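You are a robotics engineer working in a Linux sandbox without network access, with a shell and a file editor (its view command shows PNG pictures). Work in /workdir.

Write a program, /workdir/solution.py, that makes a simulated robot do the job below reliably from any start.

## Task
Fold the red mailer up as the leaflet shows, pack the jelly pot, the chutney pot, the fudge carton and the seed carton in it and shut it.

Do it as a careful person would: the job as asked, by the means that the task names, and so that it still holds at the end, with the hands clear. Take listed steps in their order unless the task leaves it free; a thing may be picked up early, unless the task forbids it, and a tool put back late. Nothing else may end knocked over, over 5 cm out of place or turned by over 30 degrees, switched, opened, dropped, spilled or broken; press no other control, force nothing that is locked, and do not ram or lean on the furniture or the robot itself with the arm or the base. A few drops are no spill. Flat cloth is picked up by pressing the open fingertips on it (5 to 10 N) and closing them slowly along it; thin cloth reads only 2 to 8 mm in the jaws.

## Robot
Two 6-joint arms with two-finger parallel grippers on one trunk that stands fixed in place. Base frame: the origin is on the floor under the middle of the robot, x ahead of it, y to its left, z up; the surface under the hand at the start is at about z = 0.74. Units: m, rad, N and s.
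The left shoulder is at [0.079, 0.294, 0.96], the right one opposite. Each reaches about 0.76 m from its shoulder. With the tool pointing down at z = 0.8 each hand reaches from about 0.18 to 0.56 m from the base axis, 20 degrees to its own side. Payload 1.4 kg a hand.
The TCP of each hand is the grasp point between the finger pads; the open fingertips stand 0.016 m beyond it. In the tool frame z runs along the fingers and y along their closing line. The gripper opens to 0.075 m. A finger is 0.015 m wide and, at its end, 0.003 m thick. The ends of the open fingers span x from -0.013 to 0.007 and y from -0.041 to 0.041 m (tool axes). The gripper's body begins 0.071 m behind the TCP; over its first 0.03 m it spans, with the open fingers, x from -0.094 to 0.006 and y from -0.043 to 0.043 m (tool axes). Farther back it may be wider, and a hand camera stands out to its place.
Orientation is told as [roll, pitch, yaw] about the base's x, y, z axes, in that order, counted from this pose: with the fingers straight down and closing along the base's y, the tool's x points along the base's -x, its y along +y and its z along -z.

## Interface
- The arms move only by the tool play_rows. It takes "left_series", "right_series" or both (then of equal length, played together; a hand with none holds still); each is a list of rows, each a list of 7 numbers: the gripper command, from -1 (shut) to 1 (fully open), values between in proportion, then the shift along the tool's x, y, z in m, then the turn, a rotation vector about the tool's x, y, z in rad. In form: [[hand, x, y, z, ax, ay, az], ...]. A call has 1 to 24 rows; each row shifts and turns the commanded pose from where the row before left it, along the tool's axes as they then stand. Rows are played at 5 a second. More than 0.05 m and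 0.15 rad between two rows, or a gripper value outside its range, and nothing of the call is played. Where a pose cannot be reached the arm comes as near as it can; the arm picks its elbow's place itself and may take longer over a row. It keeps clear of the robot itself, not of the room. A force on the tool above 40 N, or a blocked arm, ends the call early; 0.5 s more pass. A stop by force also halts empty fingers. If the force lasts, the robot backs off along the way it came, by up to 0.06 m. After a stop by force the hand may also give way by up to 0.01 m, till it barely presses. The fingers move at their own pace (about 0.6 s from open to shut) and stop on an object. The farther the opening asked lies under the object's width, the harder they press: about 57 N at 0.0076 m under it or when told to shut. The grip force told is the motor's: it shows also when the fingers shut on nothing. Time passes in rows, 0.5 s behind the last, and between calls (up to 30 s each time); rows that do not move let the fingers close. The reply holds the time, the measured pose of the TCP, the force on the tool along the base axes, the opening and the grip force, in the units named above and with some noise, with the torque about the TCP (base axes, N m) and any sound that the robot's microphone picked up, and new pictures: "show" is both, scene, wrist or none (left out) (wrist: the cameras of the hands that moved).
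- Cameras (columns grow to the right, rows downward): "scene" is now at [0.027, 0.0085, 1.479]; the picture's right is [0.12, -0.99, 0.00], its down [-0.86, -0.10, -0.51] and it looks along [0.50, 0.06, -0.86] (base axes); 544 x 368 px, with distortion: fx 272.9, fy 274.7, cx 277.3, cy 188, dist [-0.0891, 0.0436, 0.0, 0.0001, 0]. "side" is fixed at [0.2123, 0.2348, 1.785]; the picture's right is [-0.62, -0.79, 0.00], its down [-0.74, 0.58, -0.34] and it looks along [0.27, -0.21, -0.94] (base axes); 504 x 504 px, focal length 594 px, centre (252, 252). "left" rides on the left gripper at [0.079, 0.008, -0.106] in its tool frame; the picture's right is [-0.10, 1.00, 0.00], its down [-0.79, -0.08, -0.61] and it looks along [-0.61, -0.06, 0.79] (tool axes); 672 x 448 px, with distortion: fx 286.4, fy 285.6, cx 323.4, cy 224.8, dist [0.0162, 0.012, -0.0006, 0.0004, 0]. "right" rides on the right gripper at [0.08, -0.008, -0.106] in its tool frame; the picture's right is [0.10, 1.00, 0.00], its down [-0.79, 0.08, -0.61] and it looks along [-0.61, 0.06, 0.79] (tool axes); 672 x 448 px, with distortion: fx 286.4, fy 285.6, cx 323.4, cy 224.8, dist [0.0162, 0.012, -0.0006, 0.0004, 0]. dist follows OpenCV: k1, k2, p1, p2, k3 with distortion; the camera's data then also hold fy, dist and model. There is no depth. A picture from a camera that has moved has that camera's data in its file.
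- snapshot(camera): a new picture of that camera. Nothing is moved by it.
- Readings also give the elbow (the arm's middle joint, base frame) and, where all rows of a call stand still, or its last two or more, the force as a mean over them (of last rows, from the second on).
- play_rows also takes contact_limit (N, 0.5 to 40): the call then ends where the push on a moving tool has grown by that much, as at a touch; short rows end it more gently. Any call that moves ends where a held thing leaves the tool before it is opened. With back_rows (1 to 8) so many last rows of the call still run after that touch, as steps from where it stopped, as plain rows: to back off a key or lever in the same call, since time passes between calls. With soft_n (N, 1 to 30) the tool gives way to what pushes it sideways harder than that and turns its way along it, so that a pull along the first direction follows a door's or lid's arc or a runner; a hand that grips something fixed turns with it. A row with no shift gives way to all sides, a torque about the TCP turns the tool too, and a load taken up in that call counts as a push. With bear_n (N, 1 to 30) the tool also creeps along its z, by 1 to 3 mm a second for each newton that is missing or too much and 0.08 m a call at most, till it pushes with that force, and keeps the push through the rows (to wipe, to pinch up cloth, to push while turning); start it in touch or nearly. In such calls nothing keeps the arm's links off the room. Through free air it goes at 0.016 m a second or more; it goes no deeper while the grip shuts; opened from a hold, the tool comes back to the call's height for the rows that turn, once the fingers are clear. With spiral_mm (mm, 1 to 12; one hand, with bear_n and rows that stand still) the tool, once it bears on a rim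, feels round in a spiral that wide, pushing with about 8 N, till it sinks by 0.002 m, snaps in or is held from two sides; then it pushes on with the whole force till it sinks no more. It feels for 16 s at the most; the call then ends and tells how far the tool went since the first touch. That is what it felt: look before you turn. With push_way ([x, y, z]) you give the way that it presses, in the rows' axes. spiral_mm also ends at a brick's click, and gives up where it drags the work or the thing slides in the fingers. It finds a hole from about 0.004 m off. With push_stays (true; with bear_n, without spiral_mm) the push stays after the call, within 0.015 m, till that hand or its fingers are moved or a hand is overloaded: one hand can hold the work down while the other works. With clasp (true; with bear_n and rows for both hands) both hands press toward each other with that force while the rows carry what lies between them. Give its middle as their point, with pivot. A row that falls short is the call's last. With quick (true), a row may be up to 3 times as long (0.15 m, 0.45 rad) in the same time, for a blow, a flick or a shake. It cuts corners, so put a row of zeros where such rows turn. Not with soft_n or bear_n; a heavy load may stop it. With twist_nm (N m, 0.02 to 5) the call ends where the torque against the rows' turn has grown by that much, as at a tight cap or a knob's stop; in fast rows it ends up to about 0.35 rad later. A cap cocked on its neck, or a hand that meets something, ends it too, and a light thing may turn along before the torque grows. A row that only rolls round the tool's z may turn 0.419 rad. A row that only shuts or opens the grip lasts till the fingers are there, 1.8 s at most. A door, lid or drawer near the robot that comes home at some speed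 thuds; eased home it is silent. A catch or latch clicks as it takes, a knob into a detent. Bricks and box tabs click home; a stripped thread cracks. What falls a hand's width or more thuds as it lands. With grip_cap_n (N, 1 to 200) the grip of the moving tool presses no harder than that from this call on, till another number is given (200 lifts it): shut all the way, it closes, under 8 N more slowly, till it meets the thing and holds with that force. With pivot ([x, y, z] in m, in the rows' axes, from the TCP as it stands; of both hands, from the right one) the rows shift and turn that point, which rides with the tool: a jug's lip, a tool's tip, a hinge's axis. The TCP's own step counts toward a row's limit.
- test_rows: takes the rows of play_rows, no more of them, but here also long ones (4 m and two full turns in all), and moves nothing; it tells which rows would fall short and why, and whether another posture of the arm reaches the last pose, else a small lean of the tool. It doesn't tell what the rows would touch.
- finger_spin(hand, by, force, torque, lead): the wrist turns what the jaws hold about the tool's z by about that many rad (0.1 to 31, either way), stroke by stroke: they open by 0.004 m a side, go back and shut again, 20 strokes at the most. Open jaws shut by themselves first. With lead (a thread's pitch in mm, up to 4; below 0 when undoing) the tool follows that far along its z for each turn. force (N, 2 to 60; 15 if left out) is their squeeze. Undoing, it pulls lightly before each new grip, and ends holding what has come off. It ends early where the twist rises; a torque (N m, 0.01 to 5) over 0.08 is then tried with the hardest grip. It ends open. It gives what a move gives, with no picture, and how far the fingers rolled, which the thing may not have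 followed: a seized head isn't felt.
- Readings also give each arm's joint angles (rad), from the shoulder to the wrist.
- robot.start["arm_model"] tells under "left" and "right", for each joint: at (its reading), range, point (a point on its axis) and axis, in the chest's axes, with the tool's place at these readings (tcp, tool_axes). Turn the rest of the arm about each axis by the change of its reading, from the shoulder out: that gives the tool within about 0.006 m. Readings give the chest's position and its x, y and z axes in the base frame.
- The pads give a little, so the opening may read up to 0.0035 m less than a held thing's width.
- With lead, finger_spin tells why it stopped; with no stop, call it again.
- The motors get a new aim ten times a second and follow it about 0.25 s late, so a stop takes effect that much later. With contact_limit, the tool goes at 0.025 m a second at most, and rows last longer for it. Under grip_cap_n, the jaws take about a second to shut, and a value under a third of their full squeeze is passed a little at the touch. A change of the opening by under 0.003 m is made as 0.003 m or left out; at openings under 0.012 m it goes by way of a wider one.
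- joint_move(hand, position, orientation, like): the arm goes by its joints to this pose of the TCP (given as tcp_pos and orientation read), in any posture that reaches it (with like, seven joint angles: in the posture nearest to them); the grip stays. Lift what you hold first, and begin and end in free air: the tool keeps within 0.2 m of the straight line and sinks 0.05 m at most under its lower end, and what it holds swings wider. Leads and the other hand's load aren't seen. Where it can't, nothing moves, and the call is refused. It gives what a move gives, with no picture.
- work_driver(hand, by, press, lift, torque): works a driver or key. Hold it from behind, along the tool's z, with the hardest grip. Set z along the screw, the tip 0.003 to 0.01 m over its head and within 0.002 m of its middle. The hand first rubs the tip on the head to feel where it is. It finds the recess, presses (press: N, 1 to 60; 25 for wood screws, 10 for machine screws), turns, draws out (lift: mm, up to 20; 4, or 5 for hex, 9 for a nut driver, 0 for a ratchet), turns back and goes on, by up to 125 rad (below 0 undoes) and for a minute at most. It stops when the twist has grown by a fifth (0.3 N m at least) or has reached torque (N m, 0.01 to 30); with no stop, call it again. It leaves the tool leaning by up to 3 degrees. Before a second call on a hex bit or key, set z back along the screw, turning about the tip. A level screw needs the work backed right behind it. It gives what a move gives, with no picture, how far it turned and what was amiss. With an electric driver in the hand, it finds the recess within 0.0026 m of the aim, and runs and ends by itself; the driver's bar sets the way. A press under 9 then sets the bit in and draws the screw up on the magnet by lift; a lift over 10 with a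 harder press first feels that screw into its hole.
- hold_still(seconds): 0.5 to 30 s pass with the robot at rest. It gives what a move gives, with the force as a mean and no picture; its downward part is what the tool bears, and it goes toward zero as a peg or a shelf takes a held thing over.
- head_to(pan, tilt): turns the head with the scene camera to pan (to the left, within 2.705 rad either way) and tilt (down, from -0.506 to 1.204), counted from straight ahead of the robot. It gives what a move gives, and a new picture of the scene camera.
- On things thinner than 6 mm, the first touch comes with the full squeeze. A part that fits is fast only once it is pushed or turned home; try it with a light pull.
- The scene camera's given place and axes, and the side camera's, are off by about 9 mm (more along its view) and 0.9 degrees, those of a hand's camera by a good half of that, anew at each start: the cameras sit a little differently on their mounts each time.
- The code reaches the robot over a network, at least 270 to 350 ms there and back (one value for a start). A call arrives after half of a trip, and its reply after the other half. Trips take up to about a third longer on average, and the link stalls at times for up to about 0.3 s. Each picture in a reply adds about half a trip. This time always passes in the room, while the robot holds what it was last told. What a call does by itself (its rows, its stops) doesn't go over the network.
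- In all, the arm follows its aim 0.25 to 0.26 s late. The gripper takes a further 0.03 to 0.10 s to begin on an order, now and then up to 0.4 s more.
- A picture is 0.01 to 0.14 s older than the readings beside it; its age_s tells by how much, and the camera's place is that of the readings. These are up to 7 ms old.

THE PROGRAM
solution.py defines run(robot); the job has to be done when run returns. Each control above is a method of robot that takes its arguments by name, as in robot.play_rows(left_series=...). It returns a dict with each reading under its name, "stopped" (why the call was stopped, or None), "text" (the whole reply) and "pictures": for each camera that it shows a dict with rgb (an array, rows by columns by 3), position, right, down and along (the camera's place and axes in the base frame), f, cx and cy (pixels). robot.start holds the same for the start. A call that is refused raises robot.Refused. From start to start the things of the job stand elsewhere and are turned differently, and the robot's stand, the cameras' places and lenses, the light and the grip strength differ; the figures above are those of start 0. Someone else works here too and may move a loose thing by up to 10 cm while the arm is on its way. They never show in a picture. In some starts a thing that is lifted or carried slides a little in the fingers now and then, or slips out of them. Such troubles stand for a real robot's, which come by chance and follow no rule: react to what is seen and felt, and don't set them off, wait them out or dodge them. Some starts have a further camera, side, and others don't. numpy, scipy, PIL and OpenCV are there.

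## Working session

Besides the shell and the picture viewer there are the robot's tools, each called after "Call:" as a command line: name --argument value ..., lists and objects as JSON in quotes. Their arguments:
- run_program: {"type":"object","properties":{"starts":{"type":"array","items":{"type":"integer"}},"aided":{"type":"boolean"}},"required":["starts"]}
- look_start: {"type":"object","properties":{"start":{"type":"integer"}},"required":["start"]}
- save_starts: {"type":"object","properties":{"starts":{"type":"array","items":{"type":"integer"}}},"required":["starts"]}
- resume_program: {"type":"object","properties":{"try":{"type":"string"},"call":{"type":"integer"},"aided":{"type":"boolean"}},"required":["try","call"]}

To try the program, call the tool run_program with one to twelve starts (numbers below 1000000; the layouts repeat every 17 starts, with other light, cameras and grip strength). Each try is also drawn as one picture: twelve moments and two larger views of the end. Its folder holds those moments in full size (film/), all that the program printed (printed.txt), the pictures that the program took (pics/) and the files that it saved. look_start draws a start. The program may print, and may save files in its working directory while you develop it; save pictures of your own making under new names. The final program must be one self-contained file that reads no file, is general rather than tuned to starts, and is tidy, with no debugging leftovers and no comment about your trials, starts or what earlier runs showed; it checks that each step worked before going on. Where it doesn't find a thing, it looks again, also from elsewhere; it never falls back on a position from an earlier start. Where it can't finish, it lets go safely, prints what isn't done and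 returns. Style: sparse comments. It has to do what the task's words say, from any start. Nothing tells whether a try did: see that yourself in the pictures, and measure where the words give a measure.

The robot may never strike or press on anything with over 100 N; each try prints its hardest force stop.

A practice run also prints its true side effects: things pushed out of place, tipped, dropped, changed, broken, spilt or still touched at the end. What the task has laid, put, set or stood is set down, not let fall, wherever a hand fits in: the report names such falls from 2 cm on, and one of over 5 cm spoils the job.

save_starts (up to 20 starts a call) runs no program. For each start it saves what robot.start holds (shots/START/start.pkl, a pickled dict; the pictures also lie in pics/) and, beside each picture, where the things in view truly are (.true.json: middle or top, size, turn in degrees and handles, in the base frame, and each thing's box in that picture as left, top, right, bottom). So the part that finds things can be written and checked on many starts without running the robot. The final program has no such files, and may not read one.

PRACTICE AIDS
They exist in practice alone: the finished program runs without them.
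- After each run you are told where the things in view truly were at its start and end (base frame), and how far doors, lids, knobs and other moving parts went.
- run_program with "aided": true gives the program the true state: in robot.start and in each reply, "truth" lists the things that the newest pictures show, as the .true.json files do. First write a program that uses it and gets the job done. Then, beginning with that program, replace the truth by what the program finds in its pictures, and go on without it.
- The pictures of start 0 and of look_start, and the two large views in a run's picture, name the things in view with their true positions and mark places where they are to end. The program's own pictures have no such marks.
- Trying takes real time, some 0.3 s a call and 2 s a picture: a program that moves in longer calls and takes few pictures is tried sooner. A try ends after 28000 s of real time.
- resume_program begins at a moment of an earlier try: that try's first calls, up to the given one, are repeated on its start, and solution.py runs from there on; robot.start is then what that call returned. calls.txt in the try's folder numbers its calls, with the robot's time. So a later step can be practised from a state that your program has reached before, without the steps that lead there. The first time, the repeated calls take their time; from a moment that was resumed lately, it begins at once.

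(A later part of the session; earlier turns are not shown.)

```bash
cd /workdir && cat src/track.py src/scene.py
```

```text
def hand_hulls(p, R, gap):
    """Convex pieces that cover a gripper with its camera."""
    out = []
    for s in (-1, 1):
        rings = [[(x, s * (gap / 2 + y), z) for x in xs for y in (0, thick)] for xs, thick, z in
                 (((.006, -.005), .003, .016), ((.006, -.028), .008, -.008), ((.006, -.075), .028, -.06))]
        out += [rings[0] + rings[1], rings[1] + rings[2]]
    wide = max(.045, gap / 2 + .028)
    for xs, ys, zs in (((-.1, .008), (-wide, wide), (-.092, -.056)), ((-.075, -.013), (-.031, .031), (-.2, -.09)),
                       ((.07, .105), (-.022, .022), (-.135, -.1)), ((-.02, .08), (-.012, .012), (-.14, -.118))):
        out.append([(x, y, z) for x in xs for y in ys for z in zs])
    return [p + np.array(h) @ R.T for h in out]


def arm_hulls(hand, q):
    links = fk(hand, q, True)[2]
    ball = np.array([(x, y, z) for x in (-1, 0, 1) for y in (-1, 0, 1) for z in (-1, 0, 1) if x or y or z], float)
    ball /= np.linalg.norm(ball, axis=1, keepdims=True)
    return [np.r_[links[i][0] + ball * r, links[i + 1][0] + ball * r] for i, r in ((1, .06), (2, .065), (3, .058))]


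def redness(c):
    return np.log((c[..., 0] + 6) / (c[..., 1] + 6))


class View:
    """A picture, with its camera's true place p and axes R."""

    def __init__(self, name, pic, arms):
        self.name, self.rgb = name, np.asarray(pic['rgb'])
        self.img = cv2.GaussianBlur(self.rgb.astype(np.float32), (0, 0), .6)
        self.h, self.w = self.rgb.shape[:2]
        self.f = vec(pic['f'], pic.get('fy', pic['f']))
        self.c = vec(pic['cx'], pic['cy']) - .5
        self.k = np.array(pic.get('dist', np.zeros(5)), float)
        self.arms = {h: (arms.joints(h), arms.opening(h)) for h in SIDE}
        p, R = np.array(pic['position'], float), Rot.from_matrix(np.c_[pic['right'], pic['down'], pic['along']]).as_matrix()
        o, A = arms.reading(name) if name in SIDE else (0, np.eye(3))
        self.told = A.T @ (p - o), A.T @ R
        self.refresh()

    def mount(self, off):
        p, R = self.told
        return p + R @ off[:3], R @ rotv(off[3:6])

    def camera(self, off):
        p, R = self.mount(off)
        o, A = fk(self.name, self.arms[self.name][0], off=off) if self.name in SIDE else (0, np.eye(3))
        return o + A @ p, A @ R

    def refresh(self):
        """Places the camera, and marks as blind what the robot hides."""
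        self.p, self.R = self.camera(OFF[self.name])
        mask = np.zeros((self.h, self.w), np.uint8)
        for hand, (q, gap) in self.arms.items():
            hulls = hand_hulls(*fk(hand, q), gap)
            for hull in hulls[:5] if hand == self.name else hulls + arm_hulls(hand, q):
                Q = (hull - self.p) @ self.R
                if (Q[:, 2] > .02).sum() > 2:
                    px = np.clip(self.pixels(Q[Q[:, 2] > .02]), -3000, 3000)
                    cv2.fillConvexPoly(mask, cv2.convexHull(px.astype(np.int32)), 1)
        self.blind = cv2.dilate(mask, np.ones((9, 9), np.uint8))

    def pixels(self, Q):
        xy = Q[..., :2] / np.maximum(Q[..., 2:], 1e-3)
        r2 = np.minimum((xy ** 2).sum(-1, keepdims=True), 3.)
        k1, k2, p1, p2, k3 = self.k
        tang = 2 * xy * (xy @ vec(p2, p1))[..., None] + r2 * vec(p2, p1)
        return (xy * (1 + r2 * (k1 + r2 * (k2 + r2 * k3))) + tang) * self.f + self.c

    def project(self, P):
        return self.pixels((P - self.p) @ self.R)

    def on_level(self, px, z):
        K = np.array([[self.f[0], 0, self.c[0]], [0, self.f[1], self.c[1]], [0, 0, 1]])
        xy = cv2.undistortPoints(np.asarray(px, float).reshape(-1, 1, 2), K, self.k).reshape(-1, 2)
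        d = np.c_[xy, np.ones(len(xy))] @ self.R.T
        return self.p + d * ((z - self.p[2]) / d[:, 2:])

    def sample(self, px, img=None):
        grid = px.astype(np.float32).reshape(len(px), -1, 2)
        img = self.img if img is None else img
        out = cv2.remap(img, grid, None, cv2.INTER_LINEAR, borderMode=cv2.BORDER_CONSTANT, borderValue=(1, 1, 1))
        return out.reshape(px.shape[:-1] + img.shape[2:])

    def sees(self, px):
        return self.sample(px, self.blind) == 0


def visible_edges(view, m, panels):
    """The edge points that the view shows: panel, place on the blank, pixel, normal, pixels between points,
    and whether more card lies behind."""
    F, eye, bend = frames(m.ang), m.local(view.p), np.r_[0, [m.ang[n] for n in NAMES[1:]]][EDGE_HINGE]
    k = np.flatnonzero(panels[EDGE_PANEL] & ((EDGE_HINGE == 0) | (np.abs(bend) > 25)))
    panel, out = EDGE_PANEL[k], EDGE_OUT[k]
    up = np.array([(F[n][0].T @ (eye - F[n][1]))[2] > CARD / 2 for n in NAMES])[panel]
    flat = EDGE_AT[k] + CARD * np.outer(up, UP) + out * (.0024 * (.5 - up) * sd(bend[k]))[:, None]
    P, beyond, further = [place(F, panel, flat + d) for d in (0, .001 * out, .004 * np.cross(UP, out))]
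    px = view.project(m.world(P))
    across, along = view.project(m.world(beyond)) - px, view.project(m.world(further)) - px
    size = np.linalg.norm(along, axis=1) + 1e-9
    n = along[:, ::-1] * (1, -1) / size[:, None]
    width = (n * across).sum(1)
    ok = np.flatnonzero(view.sees(px) & (np.abs(width) > .03 * size) & ((m.world(P) - view.p) @ view.R[:, 2] > .04))
    hit = first_hit(F, eye, beyond[ok], panel[ok])
    ok, backed = ok[hit > .999], np.isfinite(hit[hit > .999])
    return panel[ok], flat[ok], px[ok], (n * np.sign(width)[:, None])[ok], size[ok], backed


def match_edges(view, m, reach, panels):
    """Looks across each visible edge for the end of the red or, with card behind it, for a step in the shade."""
    panel, flat, px, n, size, backed = visible_edges(view, m, panels)
    if not len(panel):
        return None
    s = np.arange(-reach - 4, reach + 4.1, .5)
    col = view.sample(px[:, None] + s[:, None] * n[:, None])
    red, shade = np.cumsum([np.clip((redness(col) - RED) / .25 + .5, 0, 1), np.log(col[..., 0] + 6)], 2)
    i = np.arange(8, len(s) - 8)
    within = (red[:, i - 1] - red[:, i - 7]) / 6
    step = np.abs(shade[:, i + 4] - shade[:, i] - shade[:, i - 1] + shade[:, i - 5]) / 4
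    score = within - (red[:, i + 3] - red[:, i]) / 3
    score = np.maximum(score, backed[:, None] * within * .9 * np.tanh(step / .2))
    near = score * np.exp(-.25 * (s[i] / max(reach, 3)) ** 2)
    k, best = np.arange(len(panel)), near.argmax(1)
    j = i[best]
    a, b = col[k, j - 5], col[k, j + 4]
    mix = ((col[k[:, None], j[:, None] + np.arange(-5, 5)] - b[:, None]) * (a - b)[:, None]).sum(2)
    mix = np.clip(mix / (((a - b) ** 2).sum(1)[:, None] + 1e-6), 0, 1)
    found = px + (s[j] - 2.75 + .5 * mix.sum(1))[:, None] * n
    good = (score[k, best] > .5) & view.sees(found + 3 * n)
    close = (score * np.exp(-.5 * (s[i] / np.clip(size / 2, 1.2, 5)[:, None]) ** 2)).max(1)
    support = (close - .4 - .6 * (1 - within.max(1))) @ np.minimum(size / 4, 1)
    return dict(panel=panel[good], flat=flat[good], px=found[good], n=n[good], tried=panel, support=support)


def support(m, views, panels):
    """How well the pictures bear out the edges of these panels."""
    matches = [match_edges(v, m, 3 if v.name == 'scene' else 8, panels) for v in views]
    return sum(e['support'] for e in matches if e)


ALL = carried_by(['base'])
RED = .6
APEX = vec(.006, .0012, .016)
OFF_SD = np.r_[.007, .007, .009, np.radians([.6, .6, .6, .7, .5, .6, 2, 2, 2.3]), .007, .005, .003, np.radians([.8, .8, .1])]
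JITTER_SD = np.r_[[.0008] * 3, np.radians([.16] * 3)]


def fingertips(views):
    """The pixels of a hand's two open fingertips: the tops of what stays grey in all its pictures."""
    view, out = views[0], []
    warm = np.mean([v.img[..., 0] - .6 * v.img[..., 2] for v in views], 0)
    for guess in view.pixels((open_tips(view) - view.told[0]) @ view.told[1]):
        corner = guess.astype(int) - (55, 60)
        crop = warm[corner[1]:corner[1] + 130, corner[0]:corner[0] + 110]
        level = np.percentile(crop, (4, 70)).mean()
        fine = cv2.resize(crop, None, fx=4, fy=4, interpolation=cv2.INTER_CUBIC) < level
        parts = cv2.connectedComponents(fine.astype(np.uint8))[1]
        body = parts == np.bincount(parts[-8:][fine[-8:]], minlength=2).argmax()
        top = np.argmax(body.sum(1) >= 8)
        if top < 8 or not 8 < body[top + 24:top + 25].sum() < 80:
            return None
        out.append(corner + (vec(np.nonzero(body[top:top + 12])[1].mean() + .5, top) / 4 - .5))
    return np.array(out)


def open_tips(view):
    return np.array([APEX * (1, s, 1) + (0, s * view.arms[view.name][1] / 2, 0) for s in (-1, 1)])


def fit(m, views, free, reaches=(14, 8, 4, 3), tips=None, panels=ALL):
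    """Fits the mailer's free values (name: how far each may be off) to its edges in the views.
    With tips, each hand's fingertip pixels, it also fits OFF."""
    cameras = [] if tips is None else sorted({v.name for v in views})
    n, k = len(free), len(free) + 18 * len(cameras)
    sd = np.r_[list(free.values()), np.tile(OFF_SD, len(cameras)), np.tile(JITTER_SD, len(views))]
    x, eye = np.zeros(len(sd)), np.eye(len(sd))
    at = {name: np.arange(18) + n + 18 * i for i, name in enumerate(cameras)}
    for name in cameras:
        x[at[name]] = OFF[name]

    def mailer(x):
        return m.moved(**dict(zip(free, x)))

    def aim(i, x):
        v, y = views[i], x[k + 6 * i:k + 6 * i + 6]
        p, R = v.camera(x[at[v.name]] if cameras else OFF[v.name])
        return p + R @ (y[:3] - np.cross(y[3:], (0, 0, .14))), R @ rotv(y[3:])

    def miss(v, e, P, p, R):
        return ((v.pixels((P - p) @ R) - e['px']) * e['n']).sum(1)

    def tip_miss(v, x):
        p, R = v.mount(x[at[v.name]])
        return (v.pixels((open_tips(v) - p) @ R) - tips[v.name]).ravel()

    for reach in reaches:
        for i, v in enumerate(views):
            if cameras:
                OFF[v.name][:] = x[at[v.name]]
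                v.refresh()
            v.p, v.R = aim(i, x)
            v.edges = match_edges(v, mailer(x), reach, panels)
        for scale in (reach / 2, reach / 4, max(reach / 8, .6)):
            H, g = np.diag(1 / sd ** 2), x / sd ** 2
            shapes = [(s, frames(s.ang)) for s in [mailer(x)] + [mailer(x + eye[j] * sd[j] * 1e-3) for j in range(n)]]
            for i, v in enumerate(views):
                if v.edges and len(v.edges['px']):
                    e, own = v.edges, np.r_[at.get(v.name, []), k + 6 * i + np.arange(6)].astype(int)
                    P, *others = [s.world(place(F, e['panel'], e['flat'])) for s, F in shapes]
                    here = aim(i, x)
                    r = e['miss'] = miss(v, e, P, *here)
                    J = [miss(v, e, Q, *here) for Q in others] + [miss(v, e, P, *aim(i, x + eye[j] * sd[j] * 1e-3)) for j in own]
                    own = np.r_[np.arange(n), own]
                    J = (np.array(J) - r).T / (sd[own] * 1e-3)
                    w = 1 / (1 + (r / scale) ** 2) ** 2 / max(2 * scale, 2.5) ** 2
                    H[np.ix_(own, own)] += J.T @ (J * w[:, None])
                    g[own] += J.T @ (r * w)
            for name in tips or ():
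                v, own = next(v for v in views if v.name == name), at[name]
                r = tip_miss(v, x)
                J = (np.array([tip_miss(v, x + eye[j] * sd[j] * 1e-3) for j in own]) - r).T / (sd[own] * 1e-3)
                H[np.ix_(own, own)] += J.T @ J / 1.2 ** 2
                g[own] += J.T @ r / 1.2 ** 2
            x = x - np.linalg.solve(H, g)
    for name in cameras:
        OFF[name][:] = x[at[name]]
    out = mailer(x)
    out.spread = dict(zip(free, np.sqrt(np.diag(np.linalg.inv(H)))))
    out.hits, out.tried = np.zeros(len(NAMES)), np.zeros(len(NAMES))
    for i, v in enumerate(views):
        v.jitter = x[k + 6 * i:k + 6 * i + 6]  #D
        if v.edges and len(v.edges['px']):
            out.hits += np.bincount(v.edges['panel'][np.abs(v.edges['miss']) < 1.5], minlength=len(NAMES))
            out.tried += np.bincount(v.edges['tried'], minlength=len(NAMES))
    return out


def top_view(view, xs, ys, z):
    """The picture laid on a level, rows along x and columns along y, and where it shows that level."""
    px = view.project(np.stack(np.broadcast_arrays(xs[:, None], ys, z), -1))
    return view.sample(px), view.sees(px)


def find_blank(view, cell=.005):
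    xs, ys = np.arange(-.1, .95, cell), np.arange(-.65, .65, cell)
    colour, seen = top_view(view, xs, ys, TABLE + CARD)
    red = (np.where(redness(colour) > RED, 1, -1) * seen).astype(np.float32)
    best, half = (0, None), int(.32 / cell)
    for yaw in range(-180, 180, 4):
        shape = np.zeros((2 * half + 1,) * 2, np.uint8)
        for *_, poly in PANELS.values():
            cv2.fillPoly(shape, [np.round((poly @ rz(yaw)[:2, :2].T)[:, ::-1] / cell + half).astype(np.int32)], 1)
        weights = 2. * shape - cv2.dilate(shape, np.ones((9, 9), np.uint8))
        _, score, _, (j, i) = cv2.minMaxLoc(cv2.matchTemplate(red, weights.astype(np.float32), cv2.TM_CCORR))
        if score / np.abs(weights).sum() > best[0]:
            best = score / np.abs(weights).sum(), Mailer((xs[i + half], ys[j + half], TABLE), yaw)
    return best[1] if best[0] > .45 else None


def locate(m, view, panels):
    """The mailer's place in one picture; it is sought all round if it isn't about where it was."""
    near = fit(m, [view], dict(x=.01, y=.01, yaw=3), (8, 4), panels=panels)
    if near.hits.sum() > .55 * near.tried.sum():
        return near
    grid = np.arange(-.09, .1, .03)
    others = [fit(m.moved(x, y), [view], dict(x=.03, y=.03, yaw=12), (12, 8, 4), panels=panels) for x in grid for y in grid]
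    return max([near] + others, key=lambda m: support(m, [view], panels))


def track(m, views, expected):
    """The mailer as the views show it, from how it was and what its hinges should stand at now."""
    before, moved = m.ang, carried_by(expected)
    m = locate(Mailer(m.o, m.yaw, {**m.ang, **expected}), views[0], ALL if moved.sum() > 8 else ~moved)
    if expected:
        m = max((m.moved(**{n: f * (before[n] - a) for n, a in expected.items()}) for f in np.arange(0, 1.01, .1)),
                key=lambda m: support(m, views, moved))
    for name in expected:
        panels, low, high = carried_by([name]), *sorted((before[name], expected[name]))
        turns = np.arange(low - 15, high + 20, 2 if panels.sum() > 3 else 4) - m.ang[name]
        m = max((m.moved(**{name: t}) for t in turns),
                key=lambda m: support(m, views, panels) - .03 * abs(m.ang[name] - expected[name]))
    free = {name: 5 if name in expected or abs(a) > 3 else .7 for name, a in m.ang.items()}
    return fit(m, views, dict(x=.01, y=.01, yaw=3, **free), (9, 5, 3))


def tints(colour):
    return -np.diff(np.log(colour + 6), axis=-1)


def wood_tint(view):
    """The table's tint and brightness in this picture."""
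    colour, seen = top_view(view, np.arange(.3, .6, .01), np.arange(-.55, .55, .01), TABLE)
    colour = colour[seen & (redness(colour) < .45) & (tints(colour)[..., 1] > .25)]
    return (np.median(tints(colour), 0), np.median(colour[:, 1])) if len(colour) > 20 else (vec(.25, .45), 110.)


class Table:
    """The top's near and side edges, and the two ends of the leaflet's foot."""

    def __init__(self, view, cell=.004):
        xs, ys = np.arange(.1, .9, cell), np.arange(-.8, .8, cell)
        colour, seen = top_view(view, xs, ys, TABLE)
        tint, bright = wood_tint(view)
        off, lit = tints(colour) - tint, colour[..., 1] / bright
        wood = (np.abs(off) < (.08, .14)).all(2) & (lit > .62)
        pale = (off[..., 1] < -.2) & (lit > .9)
        seen &= redness(colour) < RED

        def edge(wood, seen, places):
            share = (wood & seen).sum(1) / np.maximum(seen.sum(1), 1)
            return places[np.argmax(np.r_[(share[:-1] < .4) & (seen[:-1].sum(1) > 10), True])]

        rows, columns = np.flatnonzero(xs < .36)[::-1], np.abs(ys) < .4
        self.near = edge(wood[rows][:, columns], seen[rows][:, columns], xs[rows])
        rows = (xs > .35) & (xs < .8)
        self.left, self.right = [edge(wood[rows].T[c], seen[rows].T[c], ys[c])
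                                 for c in (np.flatnonzero(ys > .48), np.flatnonzero(ys < -.48)[::-1])]
        pale &= (xs > .5)[:, None] & (ys < self.left - .03) & (ys > self.right + .03)
        _, parts, stats, _ = cv2.connectedComponentsWithStats(pale.astype(np.uint8))
        self.foot = np.array([(.9, self.right), (.9, self.left)])
        if len(stats) > 1 and stats[1:, 4].max() * cell ** 2 > .008:
            sheet = parts == 1 + stats[1:, 4].argmax()
            hull = cv2.convexHull(np.argwhere(sheet))[:, 0] * cell + (xs[0], ys[0])
            hull = cv2.approxPolyDP(hull.astype(np.float32), .012, True)[:, 0]
            ends = [e for e in np.stack([hull, np.roll(hull, 1, 0)], 1) if abs(e[0, 1] - e[1, 1]) > .2]
            if ends:
                self.foot = min(ends, key=lambda e: e[:, 0].sum()).astype(float)
                self.foot = self.foot[self.foot[:, 1].argsort()]

    def far(self, y):
        """How far ahead the top is free."""
        (x0, y0), (x1, y1) = self.foot
        return np.interp(y, (y0 - .1, y0 - .03, y1 + .03, y1 + .1), (.9, x0, x1, .9))

    def holds(self, p, rim=0.):
        x, y = p[..., 0], p[..., 1]
        return (x > self.near + rim) & (x < self.far(y) - rim) & (y < self.left - rim) & (y > self.right + rim)


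# Length, width, height; the label's half sizes; the tints of the rim round it and of the sides, against the wood.
GOODS = {'jelly pot': ((.044, .044, .032), (.0165, .0165), (-.06, .17), (-.03, .2)),
         'chutney pot': ((.044, .044, .032), (.0165, .0165), (-.5, .02), (-.35, .05)),
         'fudge carton': ((.06, .034, .02), (.025, .0115), (-.18, -.25), (-.1, -.14)),
         'seed carton': ((.056, .038, .018), (.023, .012), (-.42, -.07), (-.32, .04))}
LABEL = (-.22, -.355)


def outline(name, half, yaw):
    turn = np.radians(np.arange(0, 360, 15))
    shape = np.c_[np.cos(turn), np.sin(turn)] if 'pot' in name else np.array([(1, 1), (1, -1), (-1, -1), (-1, 1)])
    return (shape * half) @ rz(yaw)[:2, :2].T


def match_good(view, name, near, reach=.02, cell=.00125):
    """How badly a good's picture fits near a point (0: perfectly, 1: like bare wood), its place and its yaw."""
    (length, width, height), label, rim, sides = GOODS[name]
    half, top = int(.062 / cell), vec(*near[:2], TABLE + height)
    grid = np.arange(-half - int(reach / cell), half + int(reach / cell) + 1) * cell
    colour, seen = top_view(view, top[0] + grid, top[1] + grid, top[2])
    tint = np.clip(tints(colour) - wood_tint(view)[0], -.55, .3)
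    picture = np.dstack([tint, (tint ** 2).sum(2), np.ones(seen.shape)]) * (seen & (redness(colour) < RED + .1))[..., None]
    foot, blur = (view.p - top)[:2] * height / (view.p[2] - TABLE), np.linalg.norm(view.p - top) / view.f[0] / cell

    def paint(layers):
        drawn = np.zeros((2 * half + 1, 2 * half + 1, 2), np.float32)
        for points, value in layers:
            cv2.fillConvexPoly(drawn, cv2.convexHull(np.round((points[:, ::-1] / cell + half) * 16).astype(np.int32)), value, shift=4)
        return drawn

    def at(yaw):
        shape, around = [outline(name, (length / 2 + d, width / 2 + d), yaw) for d in (0, .007)]
        skirt = np.r_[shape, shape + foot * (.25 if 'pot' in name else 1)]
        model = cv2.GaussianBlur(paint([(skirt, sides), (shape, rim), (outline(name, label, yaw), LABEL)]), (0, 0), .9 * blur)
        layers = [(np.r_[around, around + foot], 0 if 'pot' in name else 1)]
        window = paint(layers + [(np.r_[shape, around - .007 * unit(foot)], 1)])[..., :1]
        strength = (model ** 2).sum(2, keepdims=True)
        weights = np.dstack([-2 * model, np.ones(window.shape), .4 * strength]) * window / (strength * window).sum()
        miss = .6 + cv2.matchTemplate(picture.astype(np.float32), weights.astype(np.float32), cv2.TM_CCORR)
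        i, j = np.unravel_index(miss.argmin(), miss.shape)
        return miss[i, j], vec(top[0] + grid[i + half], top[1] + grid[j + half], TABLE), yaw

    best = min(map(at, [0] if 'pot' in name else range(0, 180, 15)), key=lambda b: b[0])
    return best if 'pot' in name else min(map(at, best[2] + np.arange(-8, 9, 2)), key=lambda b: b[0])


def within_reach(p):
    return np.hypot(p[0] - .06, abs(p[1]) - .3) < .68


def find_goods(view, table, names, cell=.003):
    """The places and yaws of those of the named goods that the picture shows on the table."""
    xs, ys = np.arange(table.near, .8, cell), np.arange(table.right, table.left, cell)
    colour, seen = top_view(view, xs, ys, TABLE + .025)
    tint, bright = wood_tint(view)
    pale = seen & (tints(colour)[..., 1] < tint[1] - .17) & (colour[..., 1] > .8 * bright) & (redness(colour) < tint[0] - .08)
    _, _, stats, middles = cv2.connectedComponentsWithStats(cv2.morphologyEx(pale.astype(np.uint8), cv2.MORPH_CLOSE, np.ones((3, 3))))
    spots = [vec(xs[int(i)], ys[int(j)]) for (j, i), area in zip(middles, stats[:, 4] * cell ** 2) if 2e-4 < area < .005]
    tries = [(*match_good(view, name, spot, cell=.002), name) for spot in spots if table.holds(spot, .015) and within_reach(spot) for name in names]
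    found = {}
    for miss, at, yaw, name in sorted(tries, key=lambda t: t[0]):
        if miss < .35 and name not in found and all(np.linalg.norm(at - other) > .036 for other, _ in found.values()):
            found[name] = at, yaw
    return found
```

```bash
cd /workdir && cat src/plan.py src/job.py src/goods.py src/drag.py
```

```text
# Solids are boxes with rounded edges: middle, axes, half sizes, rounding.
TOP = (vec(.6, 0, TABLE - .1), np.eye(3), vec(.45, .9, .1), 0)
TRUNK = (vec(.03, 0, .885), np.eye(3), vec(.13, .4, .045), .012)
NEIGHBOURS = [(vec(.5, s * .95, TABLE), np.eye(3), vec(.5, .28, .15), 0) for s in (1, -1)]
LINKS = ((2, 3, .045), (3, 4, .04))
LEVER = vec(.42, .42, .36, .25, .2, .12)
MARGIN = .02


def bounds(points, R, rounding=0.):
    low, high = (points @ R).min(0), (points @ R).max(0)
    return R @ (low + high) / 2, R, (high - low) / 2, rounding


def panel_solids(m):
    out = {}
    for name, (R, t) in frames(m.ang).items():
        flat = np.array([(u, v, w) for u, v in PANELS[name][3] for w in (0, CARD)])
        out[name] = bounds(m.world(flat @ R.T + t), m.R @ R)
    return out


def good_solid(name, at, yaw):
    size = vec(*GOODS[name][0])
    return at + UP * size[2] / 2, rz(yaw), size / 2, 0


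def leaflet_solid(foot):
    across = unit(np.r_[foot[1] - foot[0], 0])
    slope = unit(np.cross(across, UP) + UP)
    ends = np.c_[foot, [TABLE, TABLE]] + np.outer((-.02, .02), across)
    return bounds(np.r_[ends, ends + .35 * slope], np.c_[slope, across, np.cross(slope, across)], .004)


def arm_solids(hand, q, gap):
    """An arm as the other one must avoid it; the robot itself keeps the two further apart than they could be."""
    p, R, links = fk(hand, q, True)
    out = [bounds(hull, R, .004 if k < 4 else .018) for k, hull in enumerate(hand_hulls(p, R, gap))]
    for i, j, radius in ((1, 2, .05), *LINKS):
        along = unit(links[j][0] - links[i][0])
        axes = np.c_[along, links[1][1], np.cross(along, links[1][1])]
        out.append(bounds(np.array([links[i][0], links[j][0]]), axes, radius + .018))
    return out


def hand_points(gap):
    out = []
    for hull in hand_hulls(np.zeros(3), np.eye(3), gap):
        grid = hull.reshape(2, 2, 2, 3)
        for axis in range(3):
            ends = np.moveaxis(grid, axis, 0)
            n = int(np.linalg.norm(ends[1] - ends[0], axis=-1).max() / .027) + 2
            grid = np.moveaxis(np.linspace(ends[0], ends[1], n), 0, axis)
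        out.append(grid.reshape(-1, 3))
    return np.vstack(out)


class Space:
    """The room that a hand has among solids; load: points of what it holds, in the tool's frame."""

    def __init__(self, hand, gap, solids, load=()):
        self.hand, self.points = hand, np.vstack([hand_points(gap), *load])
        self.radii = np.r_[np.full(len(self.points), .002), np.repeat([r for *_, r in LINKS], 6)]
        self.middle, self.axes, self.half, self.rounding = map(np.array, zip(*solids))

    def gaps(self, Q):
        """The distance from each solid, for each set of joint angles."""
        p, R, links = fk(self.hand, Q, True)
        arm = [np.linspace(links[i][0], links[j][0], 6, axis=1) for i, j, _ in LINKS]
        pts = np.concatenate([p[:, None] + self.points @ R.transpose(0, 2, 1), *arm], 1).astype(np.float32)
        out = []
        for middle, axes, half in zip(self.middle, self.axes, self.half):
            beyond = np.maximum(np.abs((pts - middle) @ axes) - half, 0)
            out.append((np.sqrt(np.einsum('...i,...i', beyond, beyond)) - self.radii).min(1))
        return np.array(out).T - self.rounding

    def room(self, *poses):
        """The least room, in m, that the hand has at these poses; a joint's end counts too."""
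        Q, free = zip(*[ik(self.hand, *pose[:2]) for pose in poses])
        return min(self.gaps(np.array(Q)).min(), .2 * (min(free) - .02))

    def route(self, q0, q1):
        """The corners of a short free way in joint space, or None. Near its ends it may pass closer."""
        hand, ends, rng = self.hand, np.array([q0, q1]), np.random.default_rng(0)
        tight, tips = self.gaps(ends), fk(hand, ends)[0]
        tight = np.minimum(.7 * tight, tight - .001)

        def between(a, b, step):
            return np.linspace(a, b, int(np.linalg.norm((b - a) * LEVER) / step) + 2)[1:]

        def toward(a, b):
            """The free part of the straight way from a to b, and whether that is all of it."""
            Q = between(a, b, .012)
            gone = np.linalg.norm(fk(hand, Q)[0][:, None] - tips, axis=2)
            free = (self.gaps(Q) > np.minimum((tight + .25 * gone[..., None]).min(1), MARGIN)).all(1)
            return (Q, True) if free.all() else (Q[:max(0, free.argmin() - 1)], False)

        def grow(tree, target):
            way = min(tree, key=lambda way: np.linalg.norm((way[-1] - target) * LEVER))
            Q, there = toward(way[-1], target)
            tree += [way + [q] for q in Q[::-1][::5][::-1]]
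            return there

        def shortened(way):
            out, left = way[:1], [q for a, b in zip(way, way[1:]) for q in between(a, b, .04)]
            while left:
                k = next((k for k in range(len(left) - 1, 0, -1) if toward(out[-1], left[k])[1]), 0)
                out, left = out + [left[k]], left[k + 1:]
            return out

        if toward(q0, q1)[1]:
            return [q1]
        trees = [[q0]], [[q1]]
        backs = [(k, *ik(hand, p + way * d, R)) for d in (.05, .11, .18) for k, (p, R) in enumerate(zip(*fk(hand, ends)))
                 for way in (UP, -R[:, 2], vec(0, SIDE[hand], .3))]
        spread = np.linspace(.05, .2, 300)[:, None] * (1, .7, .7, .7, .7, .4) / LEVER
        Q = q0 + (q1 - q0) * rng.uniform(0, 1, (300, 1)) + rng.normal(0, spread)
        Q = np.clip(Q, np.maximum(Q_LO + .06, (-9, -9, .55, -9, -9, -9)), Q_HI - .06)
        for k, target in [(k, q) for k, q, room in backs if room > .03] + [(i % 2, q) for i, q in enumerate(Q)]:
            grow(trees[k], target)
            if grow(trees[1 - k], trees[k][-1][-1]):
                return shortened(shortened(trees[0][-1] + trees[1][-1][-2::-1])[::-1])[-2::-1]
        return None


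OTHER = {'left': 'right', 'right': 'left'}
# The fingertips' x, y toward the hand's side and height; where the fingers come from (0: that side, 90: the robot),
# their tilt, and where the camera points.
ASIDE = (.24, .54, .22, 150, 12, 150)
SURVEY = ((.33, .17, .19, 0, 0, 90), (.42, .2, .17, 20, 15, 0), (.4, .2, .1, 0, 40, 0), (.42, -.02, .11, 10, 45, 0),
          (.38, 0, .1, 20, 15, 10), (.36, .15, .12, 45, 30, 45), (.43, -.03, .12, 70, 35, 70), (.41, .03, .1, 90, 28, 90),
          (.38, .13, .11, 90, 25, 90), (.37, .16, .09, 0, 45, 90), (.44, .14, .1, 10, 25, 60), (.27, .2, .1, 10, 10, 10))


def leaning(out, tilt):
    """The direction of fingers that come from the side `out`, tilted from the vertical."""
    return -out * sd(tilt) - UP * cd(tilt)


def stance(hand, x, y, z, source, tilt, camera):
    out, camera = [vec(-sd(a), SIDE[hand] * cd(a), 0) for a in (source, camera)]
    return tool(vec(x, SIDE[hand] * y, TABLE + z), leaning(out, tilt), camera)


class Job:
    def __init__(self, robot):
        self.robot, self.arms = robot, Arms(robot)
        self.box, self.table, self.goods, self.packed = None, None, {}, []

    def view(self, camera):
        return View(camera, self.robot.snapshot(camera=camera)['pictures'][camera], self.arms)

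    def wait(self, seconds):
        self.arms.note(self.robot.hold_still(seconds=seconds))

    def pose(self, tip, along, camera, at=TIP):
        """A hand pose given in the mailer's frame."""
        m = self.box
        return tool(m.world(tip), m.R @ np.asarray(along, float), m.R @ np.asarray(camera, float), at)

    def space(self, hand, gap=None, without=(), load=()):
        a, other = self.arms, OTHER[hand]
        things = {name: good_solid(name, *place) for name, place in self.goods.items()}
        things.update(panel_solids(self.box) if self.box else {})
        solids = [TOP, TRUNK, *NEIGHBOURS] + [solid for name, solid in things.items() if name not in without]
        solids += [leaflet_solid(self.table.foot)] if self.table else []
        solids += arm_solids(other, a.joints(other), a.opening(other)) if other not in without else []
        return Space(hand, a.opening(hand) if gap is None else gap, solids, load)

    def travel(self, hand, pose, **known):
        """Takes the hand to a pose round all that stands in the way. Its fingers close first, or open last."""
        a = self.arms
        gap = min(a.gap[hand], pose[2]) if len(pose) > 2 else a.gap[hand]
        for _ in range(2):
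            corners = self.space(hand, None if 'load' in known else gap, **known).route(a.joints(hand), ik(hand, *pose[:2])[0])
            if corners is None:
                raise Trouble(f'the {hand} hand finds no free way')
            way = [(*p, gap) for p in [a.aim[hand]] * (gap < a.gap[hand] - .02) + a.swing(hand, *corners)]
            if a.move(hand, *way, *[pose] * (3 if len(pose) > 2 and pose[2] > gap + .003 else 1), carrying='load' in known):
                return
            if 'load' in known:
                break
        raise Trouble(f'the {hand} hand was stopped on its way')

    def until(self, done, act, failure, tries=3):
        for _ in range(tries):
            if done():
                return
            act()
        if not done():
            raise Trouble(failure)

    def attempt(self, act, failure, tries=3):
        if not any(act() for _ in range(tries)):
            raise Trouble(failure)

    def views(self):
        near = [hand for hand in SIDE if np.linalg.norm(self.arms.point(hand) - self.box.o) < .4]
        return [self.view(camera) for camera in ['scene'] + near]

    def look(self, *others, **expected):
        """Follows the mailer in new pictures, given what its hinges should stand at, or else might."""
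        views = self.views()
        self.box = max((track(self.box, views, angles) for angles in (expected, *others)), key=lambda m: support(m, views, ALL))

    def approach(self, hand, pose):
        """Travels to pose(), which goes by the mailer, and makes sure that the mailer has not been moved meanwhile."""
        def there():
            before = self.box
            self.travel(hand, pose())
            self.look()
            return np.linalg.norm(self.box.o - before.o) < .012

        self.attempt(there, 'the mailer does not stay in its place')

    def look_at_blank(self):
        views = self.views()
        for guess in (self.box, find_blank(views[0]) or self.box):
            m = fit(guess, views[:1], dict(x=.04, y=.04, yaw=15), (30, 16, 8, 4))
            m = fit(m, views, dict(x=.01, y=.01, yaw=3))
            print('blank', m.hits.sum(), m.tried.sum())  #D
            if m.hits.sum() > max(60, .4 * m.tried.sum()):
                self.box = m
                return
        self.aside()
        view = self.overview()
        self.box = fit(self.box, [view], dict(x=.02, y=.02, yaw=4))

    def aside(self, *hands):
        for hand in hands or SIDE:
            self.travel(hand, stance(hand, *ASIDE))

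    def overview(self):
        """Finds the flat blank and the table with the head's camera."""
        for pan, tilt in ((0, 1.), (.3, 1.1), (-.3, .85)):
            self.robot.head_to(pan=pan, tilt=tilt)
            view = self.view('scene')
            blank = find_blank(view)
            if blank:
                self.box, self.table = blank, Table(view)
                return view
        raise Trouble('the flat mailer is not to be seen')

    def calibrate(self):
        """Finds the errors of arms and cameras from many views of the flat blank."""
        self.aside()
        for _ in range(3):
            views, before = [self.overview()], self.box
            for hand in SIDE:
                for place in SURVEY:
                    pose = (*stance(hand, *place), OPEN)
                    if self.space(hand, OPEN).room(pose) > .005:
                        self.travel(hand, pose)
                        views.append(self.view(hand))
                self.aside(hand)
            views.append(self.overview())
            if np.linalg.norm(self.box.o - before.o) > .012 or abs(wrap(self.box.yaw - before.yaw, 180)) > 5:
                continue
            tips = {hand: fingertips([v for v in views if v.name == hand]) for hand in SIDE}
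            tips = {hand: px for hand, px in tips.items() if px is not None}
            self.box = fit(self.box, views, dict(x=.03, y=.03, yaw=4), (48, 32, 20, 12, 6, 3), tips)
            for hand in SIDE:
                self.arms.anew(hand)
            if self.box.hits.sum() > .45 * self.box.tried.sum():
                self.table = Table(views[-1])
                return
        raise Trouble('the cameras do not agree on where the mailer is')


GRASP = vec(-.002, 0, .008)
# Each good's place in the tray and the tilt of the fingers that set it there.
SLOTS_IN_TRAY = {'jelly pot': ((-.046, .027), 33), 'chutney pot': ((-.046, -.02), 25),
                 'fudge carton': ((.052, .004), 28), 'seed carton': ((.003, .004), 28)}


def gripping(name, at, heading, tilt, up=0.):
    """The hand at a good that stands on `at`, its fingers pointing toward heading and its camera back."""
    ahead = vec(cd(heading), sd(heading), 0)
    return tool(at + UP * (.004 + .45 * GOODS[name][0][2] + up), leaning(-ahead, tilt), -ahead, GRASP)


def bearing(hand, at):
    return np.degrees(np.arctan2(at[1] - .3 * SIDE[hand], at[0] - .06))


class Handling(Job):
    def find_goods(self, *wanted):
        """Looks for the goods that are not packed yet, from further places while a wanted one is missing."""
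        names, self.goods = [name for name in GOODS if name not in self.packed], {}
        looks = [('scene', None)] + [(hand, (x, y, .18, 90, tilt, 90)) for x, y, tilt in ((.36, .42, 5), (.5, .25, 15), (.3, .2, 0)) for hand in SIDE]
        for camera, place in looks:
            if place:
                self.travel(camera, (*stance(camera, *place), OPEN))
            for name, (at, yaw) in find_goods(self.view(camera), self.table, names).items():
                if all(np.linalg.norm(at - other) > .036 for other, _ in self.goods.values()):
                    self.goods.setdefault(name, (at, yaw))
            if place:
                self.aside(camera)
            if all(name in self.goods for name in wanted or names):
                return
        raise Trouble('not to be seen: ' + ', '.join(name for name in names if name not in self.goods))

    def grips(self, name, tilts, crosswise=False):
        """The ways to grip a good, best first: hand, heading, tilt and the width between the jaws."""
        (at, yaw), (length, width, _), out = self.goods[name], GOODS[name][0], []
        hand = 'left' if at[1] > 0 else 'right'
        radial = bearing(hand, at)
        if 'pot' in name:
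            ways = [(radial + turn, width) for turn in range(-105, 106, 15)]
        else:
            ways = [(yaw + turn, length if turn % 180 else width) for turn in range(0, 360, 90 if crosswise else 180)]
        for heading, size in ways:
            space = self.space(hand, min(OPEN, size + .028), without=(name,))
            for tilt in tilts:
                room = space.room(*[gripping(name, at, heading, tilt, up) for up in (.012, .04, .07)])
                if room > .003:
                    out.append((min(room, .012) - 4e-5 * (abs(wrap(heading - radial, 180)) + abs(tilt - 20)) - .3 * (size - width), hand, heading, tilt, size))
        return [way[1:] for way in sorted(out, reverse=True)]

    def take(self, name, hand, heading, tilt, size):
        """True if the good is in the hand and lifted; False if it was not where it had been seen."""
        a, (at, yaw), gap = self.arms, self.goods[name], min(OPEN, size + .028)
        self.travel(hand, (*gripping(name, at, heading, tilt, .06), gap))
        miss, at, turned = match_good(self.view(hand), name, at)
        turn = wrap(turned - yaw, 90)
        print(name, 'miss', miss, at - self.goods[name][0], turn, heading, tilt)  #D
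        if miss > .35 or abs(turn) > 12 or np.abs(at - self.goods[name][0]).max() > .017:
            return False
        self.goods[name] = at, yaw + turn

        def over(up, gap):
            return (*gripping(name, at, heading + turn, tilt, up), gap)

        a.move(hand, over(.045, gap))
        a.settle(hand)
        if a.move(hand, over(0, gap), over(0, gap), step=.015):
            a.move(hand, *[over(0, 0)] * 3, grip_cap_n=14)
            say(self, 'gripped', [hand])  #D
            if abs(a.opening(hand) - size) < .006 and a.move(hand, over(.025, 0), over(.025, 0), step=.015, carrying=True):
                del self.goods[name]
                return True
        a.move(hand, *[(*a.pose(hand), OPEN)] * 3, over(.07, OPEN), grip_cap_n=200)
        return False

    def carry(self, name, hand, tilt, size, at, heading, high):
        """Sets the held good down on `at`, coming from that high. True if it stayed in the hand till then."""
        a, (length, width, height) = self.arms, GOODS[name][0]
        p, R = gripping(name, np.zeros(3), 0, tilt)
        load = [(vec(x * (length + width - size), y * size, z * height) / 2 - p) @ R for x in (-1, 0, 1) for y in (-1, 0, 1) for z in (0, 2)]

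        def over(up, gap=0.):
            return (*gripping(name, at, heading, tilt, up), gap)

        try:
            self.travel(hand, over(high), load=load)
        except Trouble:
            if a.opening(hand) > size - .012:
                raise
        a.settle(hand, carrying=True)
        held = a.opening(hand) > size - .012 and a.move(hand, over(.015), over(-.002), over(-.002), step=.015, carrying=True)
        say(self, 'down', [hand])  #D
        a.move(hand, *[(*a.pose(hand), size + .009)] * 3, grip_cap_n=200)
        a.move(hand, a.raised(hand, max(high + .015, .05) if held else .01), step=.025)
        return held

    def in_the_way(self, at):
        return (at[0] < .66 and abs(at[1]) < .425) or np.linalg.norm(at - self.box.o) < .34

    def parking(self, name, hand, tilt, size):
        """A free place at the side, and the hand's heading there."""
        start, width, out = self.goods[name][0], GOODS[name][0][1], []
        space = self.space(hand, size + .009, without=(name,))
        for x in np.arange(.3, .56, .025):
            for y in np.arange(.45, .58, .025):
                at = vec(x, y * SIDE[hand], TABLE)
                free = min([.11] + [np.linalg.norm(at - other) for n, (other, _) in self.goods.items() if n != name])
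                if self.table.holds(at, .055) and not self.in_the_way(at) and free > .085:
                    for turn in (0, -25, 25) if size == width else (-90, 90, -65, 65):
                        heading = bearing(hand, at) + turn
                        cost = np.linalg.norm(at - (.4, .46 * SIDE[hand], TABLE)) + .2 * np.linalg.norm(at - start) - 2 * free + 1e-3 * abs(turn)
                        out.append((cost, at, heading))
        for _, at, heading in sorted(out, key=lambda o: o[0]):
            if space.room(*[gripping(name, at, heading, tilt, up) for up in (.012, .05)]) > .006:
                return at, heading
        return None

    def park(self, name):
        """Moves a good to the side, where it is easy to take again."""
        for hand, heading, tilt, size in self.grips(name, (10, 20, 30, 40, 47, 0, -30), crosswise=True):
            place = self.parking(name, hand, tilt, size)
            if place:
                if self.take(name, hand, heading, tilt, size):
                    self.carry(name, hand, tilt, size, *place, .025)
                self.aside(hand)
                return True
        return False

    def make_room(self):
        for _ in range(10):
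            self.look_at_blank()
            self.find_goods()
            names = [name for name, (at, _) in self.goods.items() if self.in_the_way(at)]
            if not names:
                return
            if not any(self.park(name) for name in sorted(names, key=lambda n: -abs(self.goods[n][0][1]))):
                break
        raise Trouble('the goods cannot be moved out of the way')


def _blank_depth(cell=.002):
    mask = np.zeros((260, 260), np.uint8)
    for *_, poly in PANELS.values():
        cv2.fillPoly(mask, [np.round((poly + (.26, .16)) / cell).astype(np.int32)], 1)
    return cv2.distanceTransform(mask, cv2.DIST_L2, 5) * cell


DEPTH = _blank_depth()


def depth_on_blank(uv):
    i = np.clip(np.round((uv[..., :2] + (.26, .16)) / .002).astype(int), 0, 259)
    return DEPTH[i[..., 1], i[..., 0]]


def pressing(hand, tip):
    out = vec(tip[0] - .06, tip[1] - .3 * SIDE[hand], 0)
    far = np.clip((np.linalg.norm(out) - .4) / .15, 0, 1)
    return tool(tip, vec(0, -.25 * SIDE[hand], -1) + .5 * far * unit(out), -U)


class Dragging(Handling):
    def overlap(self, m):
        """How far a flat blank would reach into the leaflet."""
        rim = m.world(EDGE_AT)
        return (rim[:, 0] - self.table.far(rim[:, 1])).max()

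    def strokes(self, shift, turn):
        """Two fingertip paths that drag the blank by shift and turn; the tips slip, so they go twice as far."""
        m, n = self.box, 6
        grid = np.array([(u, v, 0) for u in np.arange(-.21, .22, .02) for v in np.arange(-.1, .28, .02)])
        path = [m.world(grid[depth_on_blank(grid) > .012])]
        ok = np.ones(len(path[0]), bool)
        for i in range(n):
            o = m.o + shift * i / n
            path.append((path[-1] - o) @ rz(2 * turn / n).T + o + 2 * shift / n)
            after = Mailer(m.o + shift * (i + 1) / n, m.yaw + turn * (i + 1) / n)
            ok &= depth_on_blank(after.local(path[-1])) > .015
        path = np.array(path)
        ok &= self.table.holds(path, .02).all(0) & (np.linalg.norm(path[-1] - path[0], axis=1) < .2)
        can = {}
        for hand in SIDE:
            space = self.space(hand, 0, without=(*NAMES, OTHER[hand]))
            can[hand] = path[:, [k for k in np.flatnonzero(ok) if (path[:, k, 1] * SIDE[hand]).min() > -.15 and
                                 space.room(*[pressing(hand, p + UP * .03) for p in path[::3, k]]) > .012]]
            if not can[hand].size:
                return None
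        d = can['left'][:, :, None] - can['right'][:, None]
        apart = np.linalg.norm(d, axis=3).min(0)
        centre = np.linalg.norm((can['left'][0, :, None] + can['right'][0, None]) / 2 - m.world((0, .05, 0)), axis=2)
        score = np.where((d[..., 1].min(0) > .12) & (apart > .17), np.minimum(apart, .26) - .5 * centre, -1)
        i, j = np.unravel_index(score.argmax(), score.shape)
        return None if score[i, j] < 0 else {'left': can['left'][:, i], 'right': can['right'][:, j]}

    def drag(self):
        """Drags the flat blank to the middle, with its lid toward the left or the right."""
        a, yaw = self.arms, 0 if abs(wrap(self.box.yaw, 180)) < 90 else 180
        goal = Mailer((.395, -.02 * cd(yaw), TABLE), yaw)
        goal = goal.moved(x=min(0, -self.overlap(goal) - .01))
        for _ in range(14):
            m = self.box
            shift, turn = goal.o - m.o, wrap(yaw - m.yaw, 180)
            say(self, f'drag {shift} {turn:.0f}', [])  #D
            if np.linalg.norm(shift) < .012 and abs(turn) < 4:
                return
            for part in (1, .75, .55, .4, .3, .2, .12):
                over = max(self.overlap(m.moved(*shift[:2] * part * f, turn * part * f)) + .008 for f in (.5, .75, 1))
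                step = shift * part - U * max(0, 1.5 * over)
                paths = self.strokes(step, turn * part)
                if paths:
                    break
            else:
                raise Trouble('no way to drag the blank')
            a.play({h: a.swing(h, ik(h, *pressing(h, p[0] + UP * .05))[0]) + [(*pressing(h, p[0] + UP * .03), 0)] * 2 for h, p in paths.items()})
            ways = {}
            for h, p in paths.items():
                end = p[-1] + .012 * unit(p[-1] - p[-2])
                ways[h] = [pressing(h, q - UP * .009) for q in (*p[:-1], end)] + [pressing(h, p[-1] + UP * .07)]
            a.play(ways, step=.015)
            self.box = m.moved(*step[:2], turn * part)
            self.look_at_blank()
        raise Trouble('the blank does not come into place')
```

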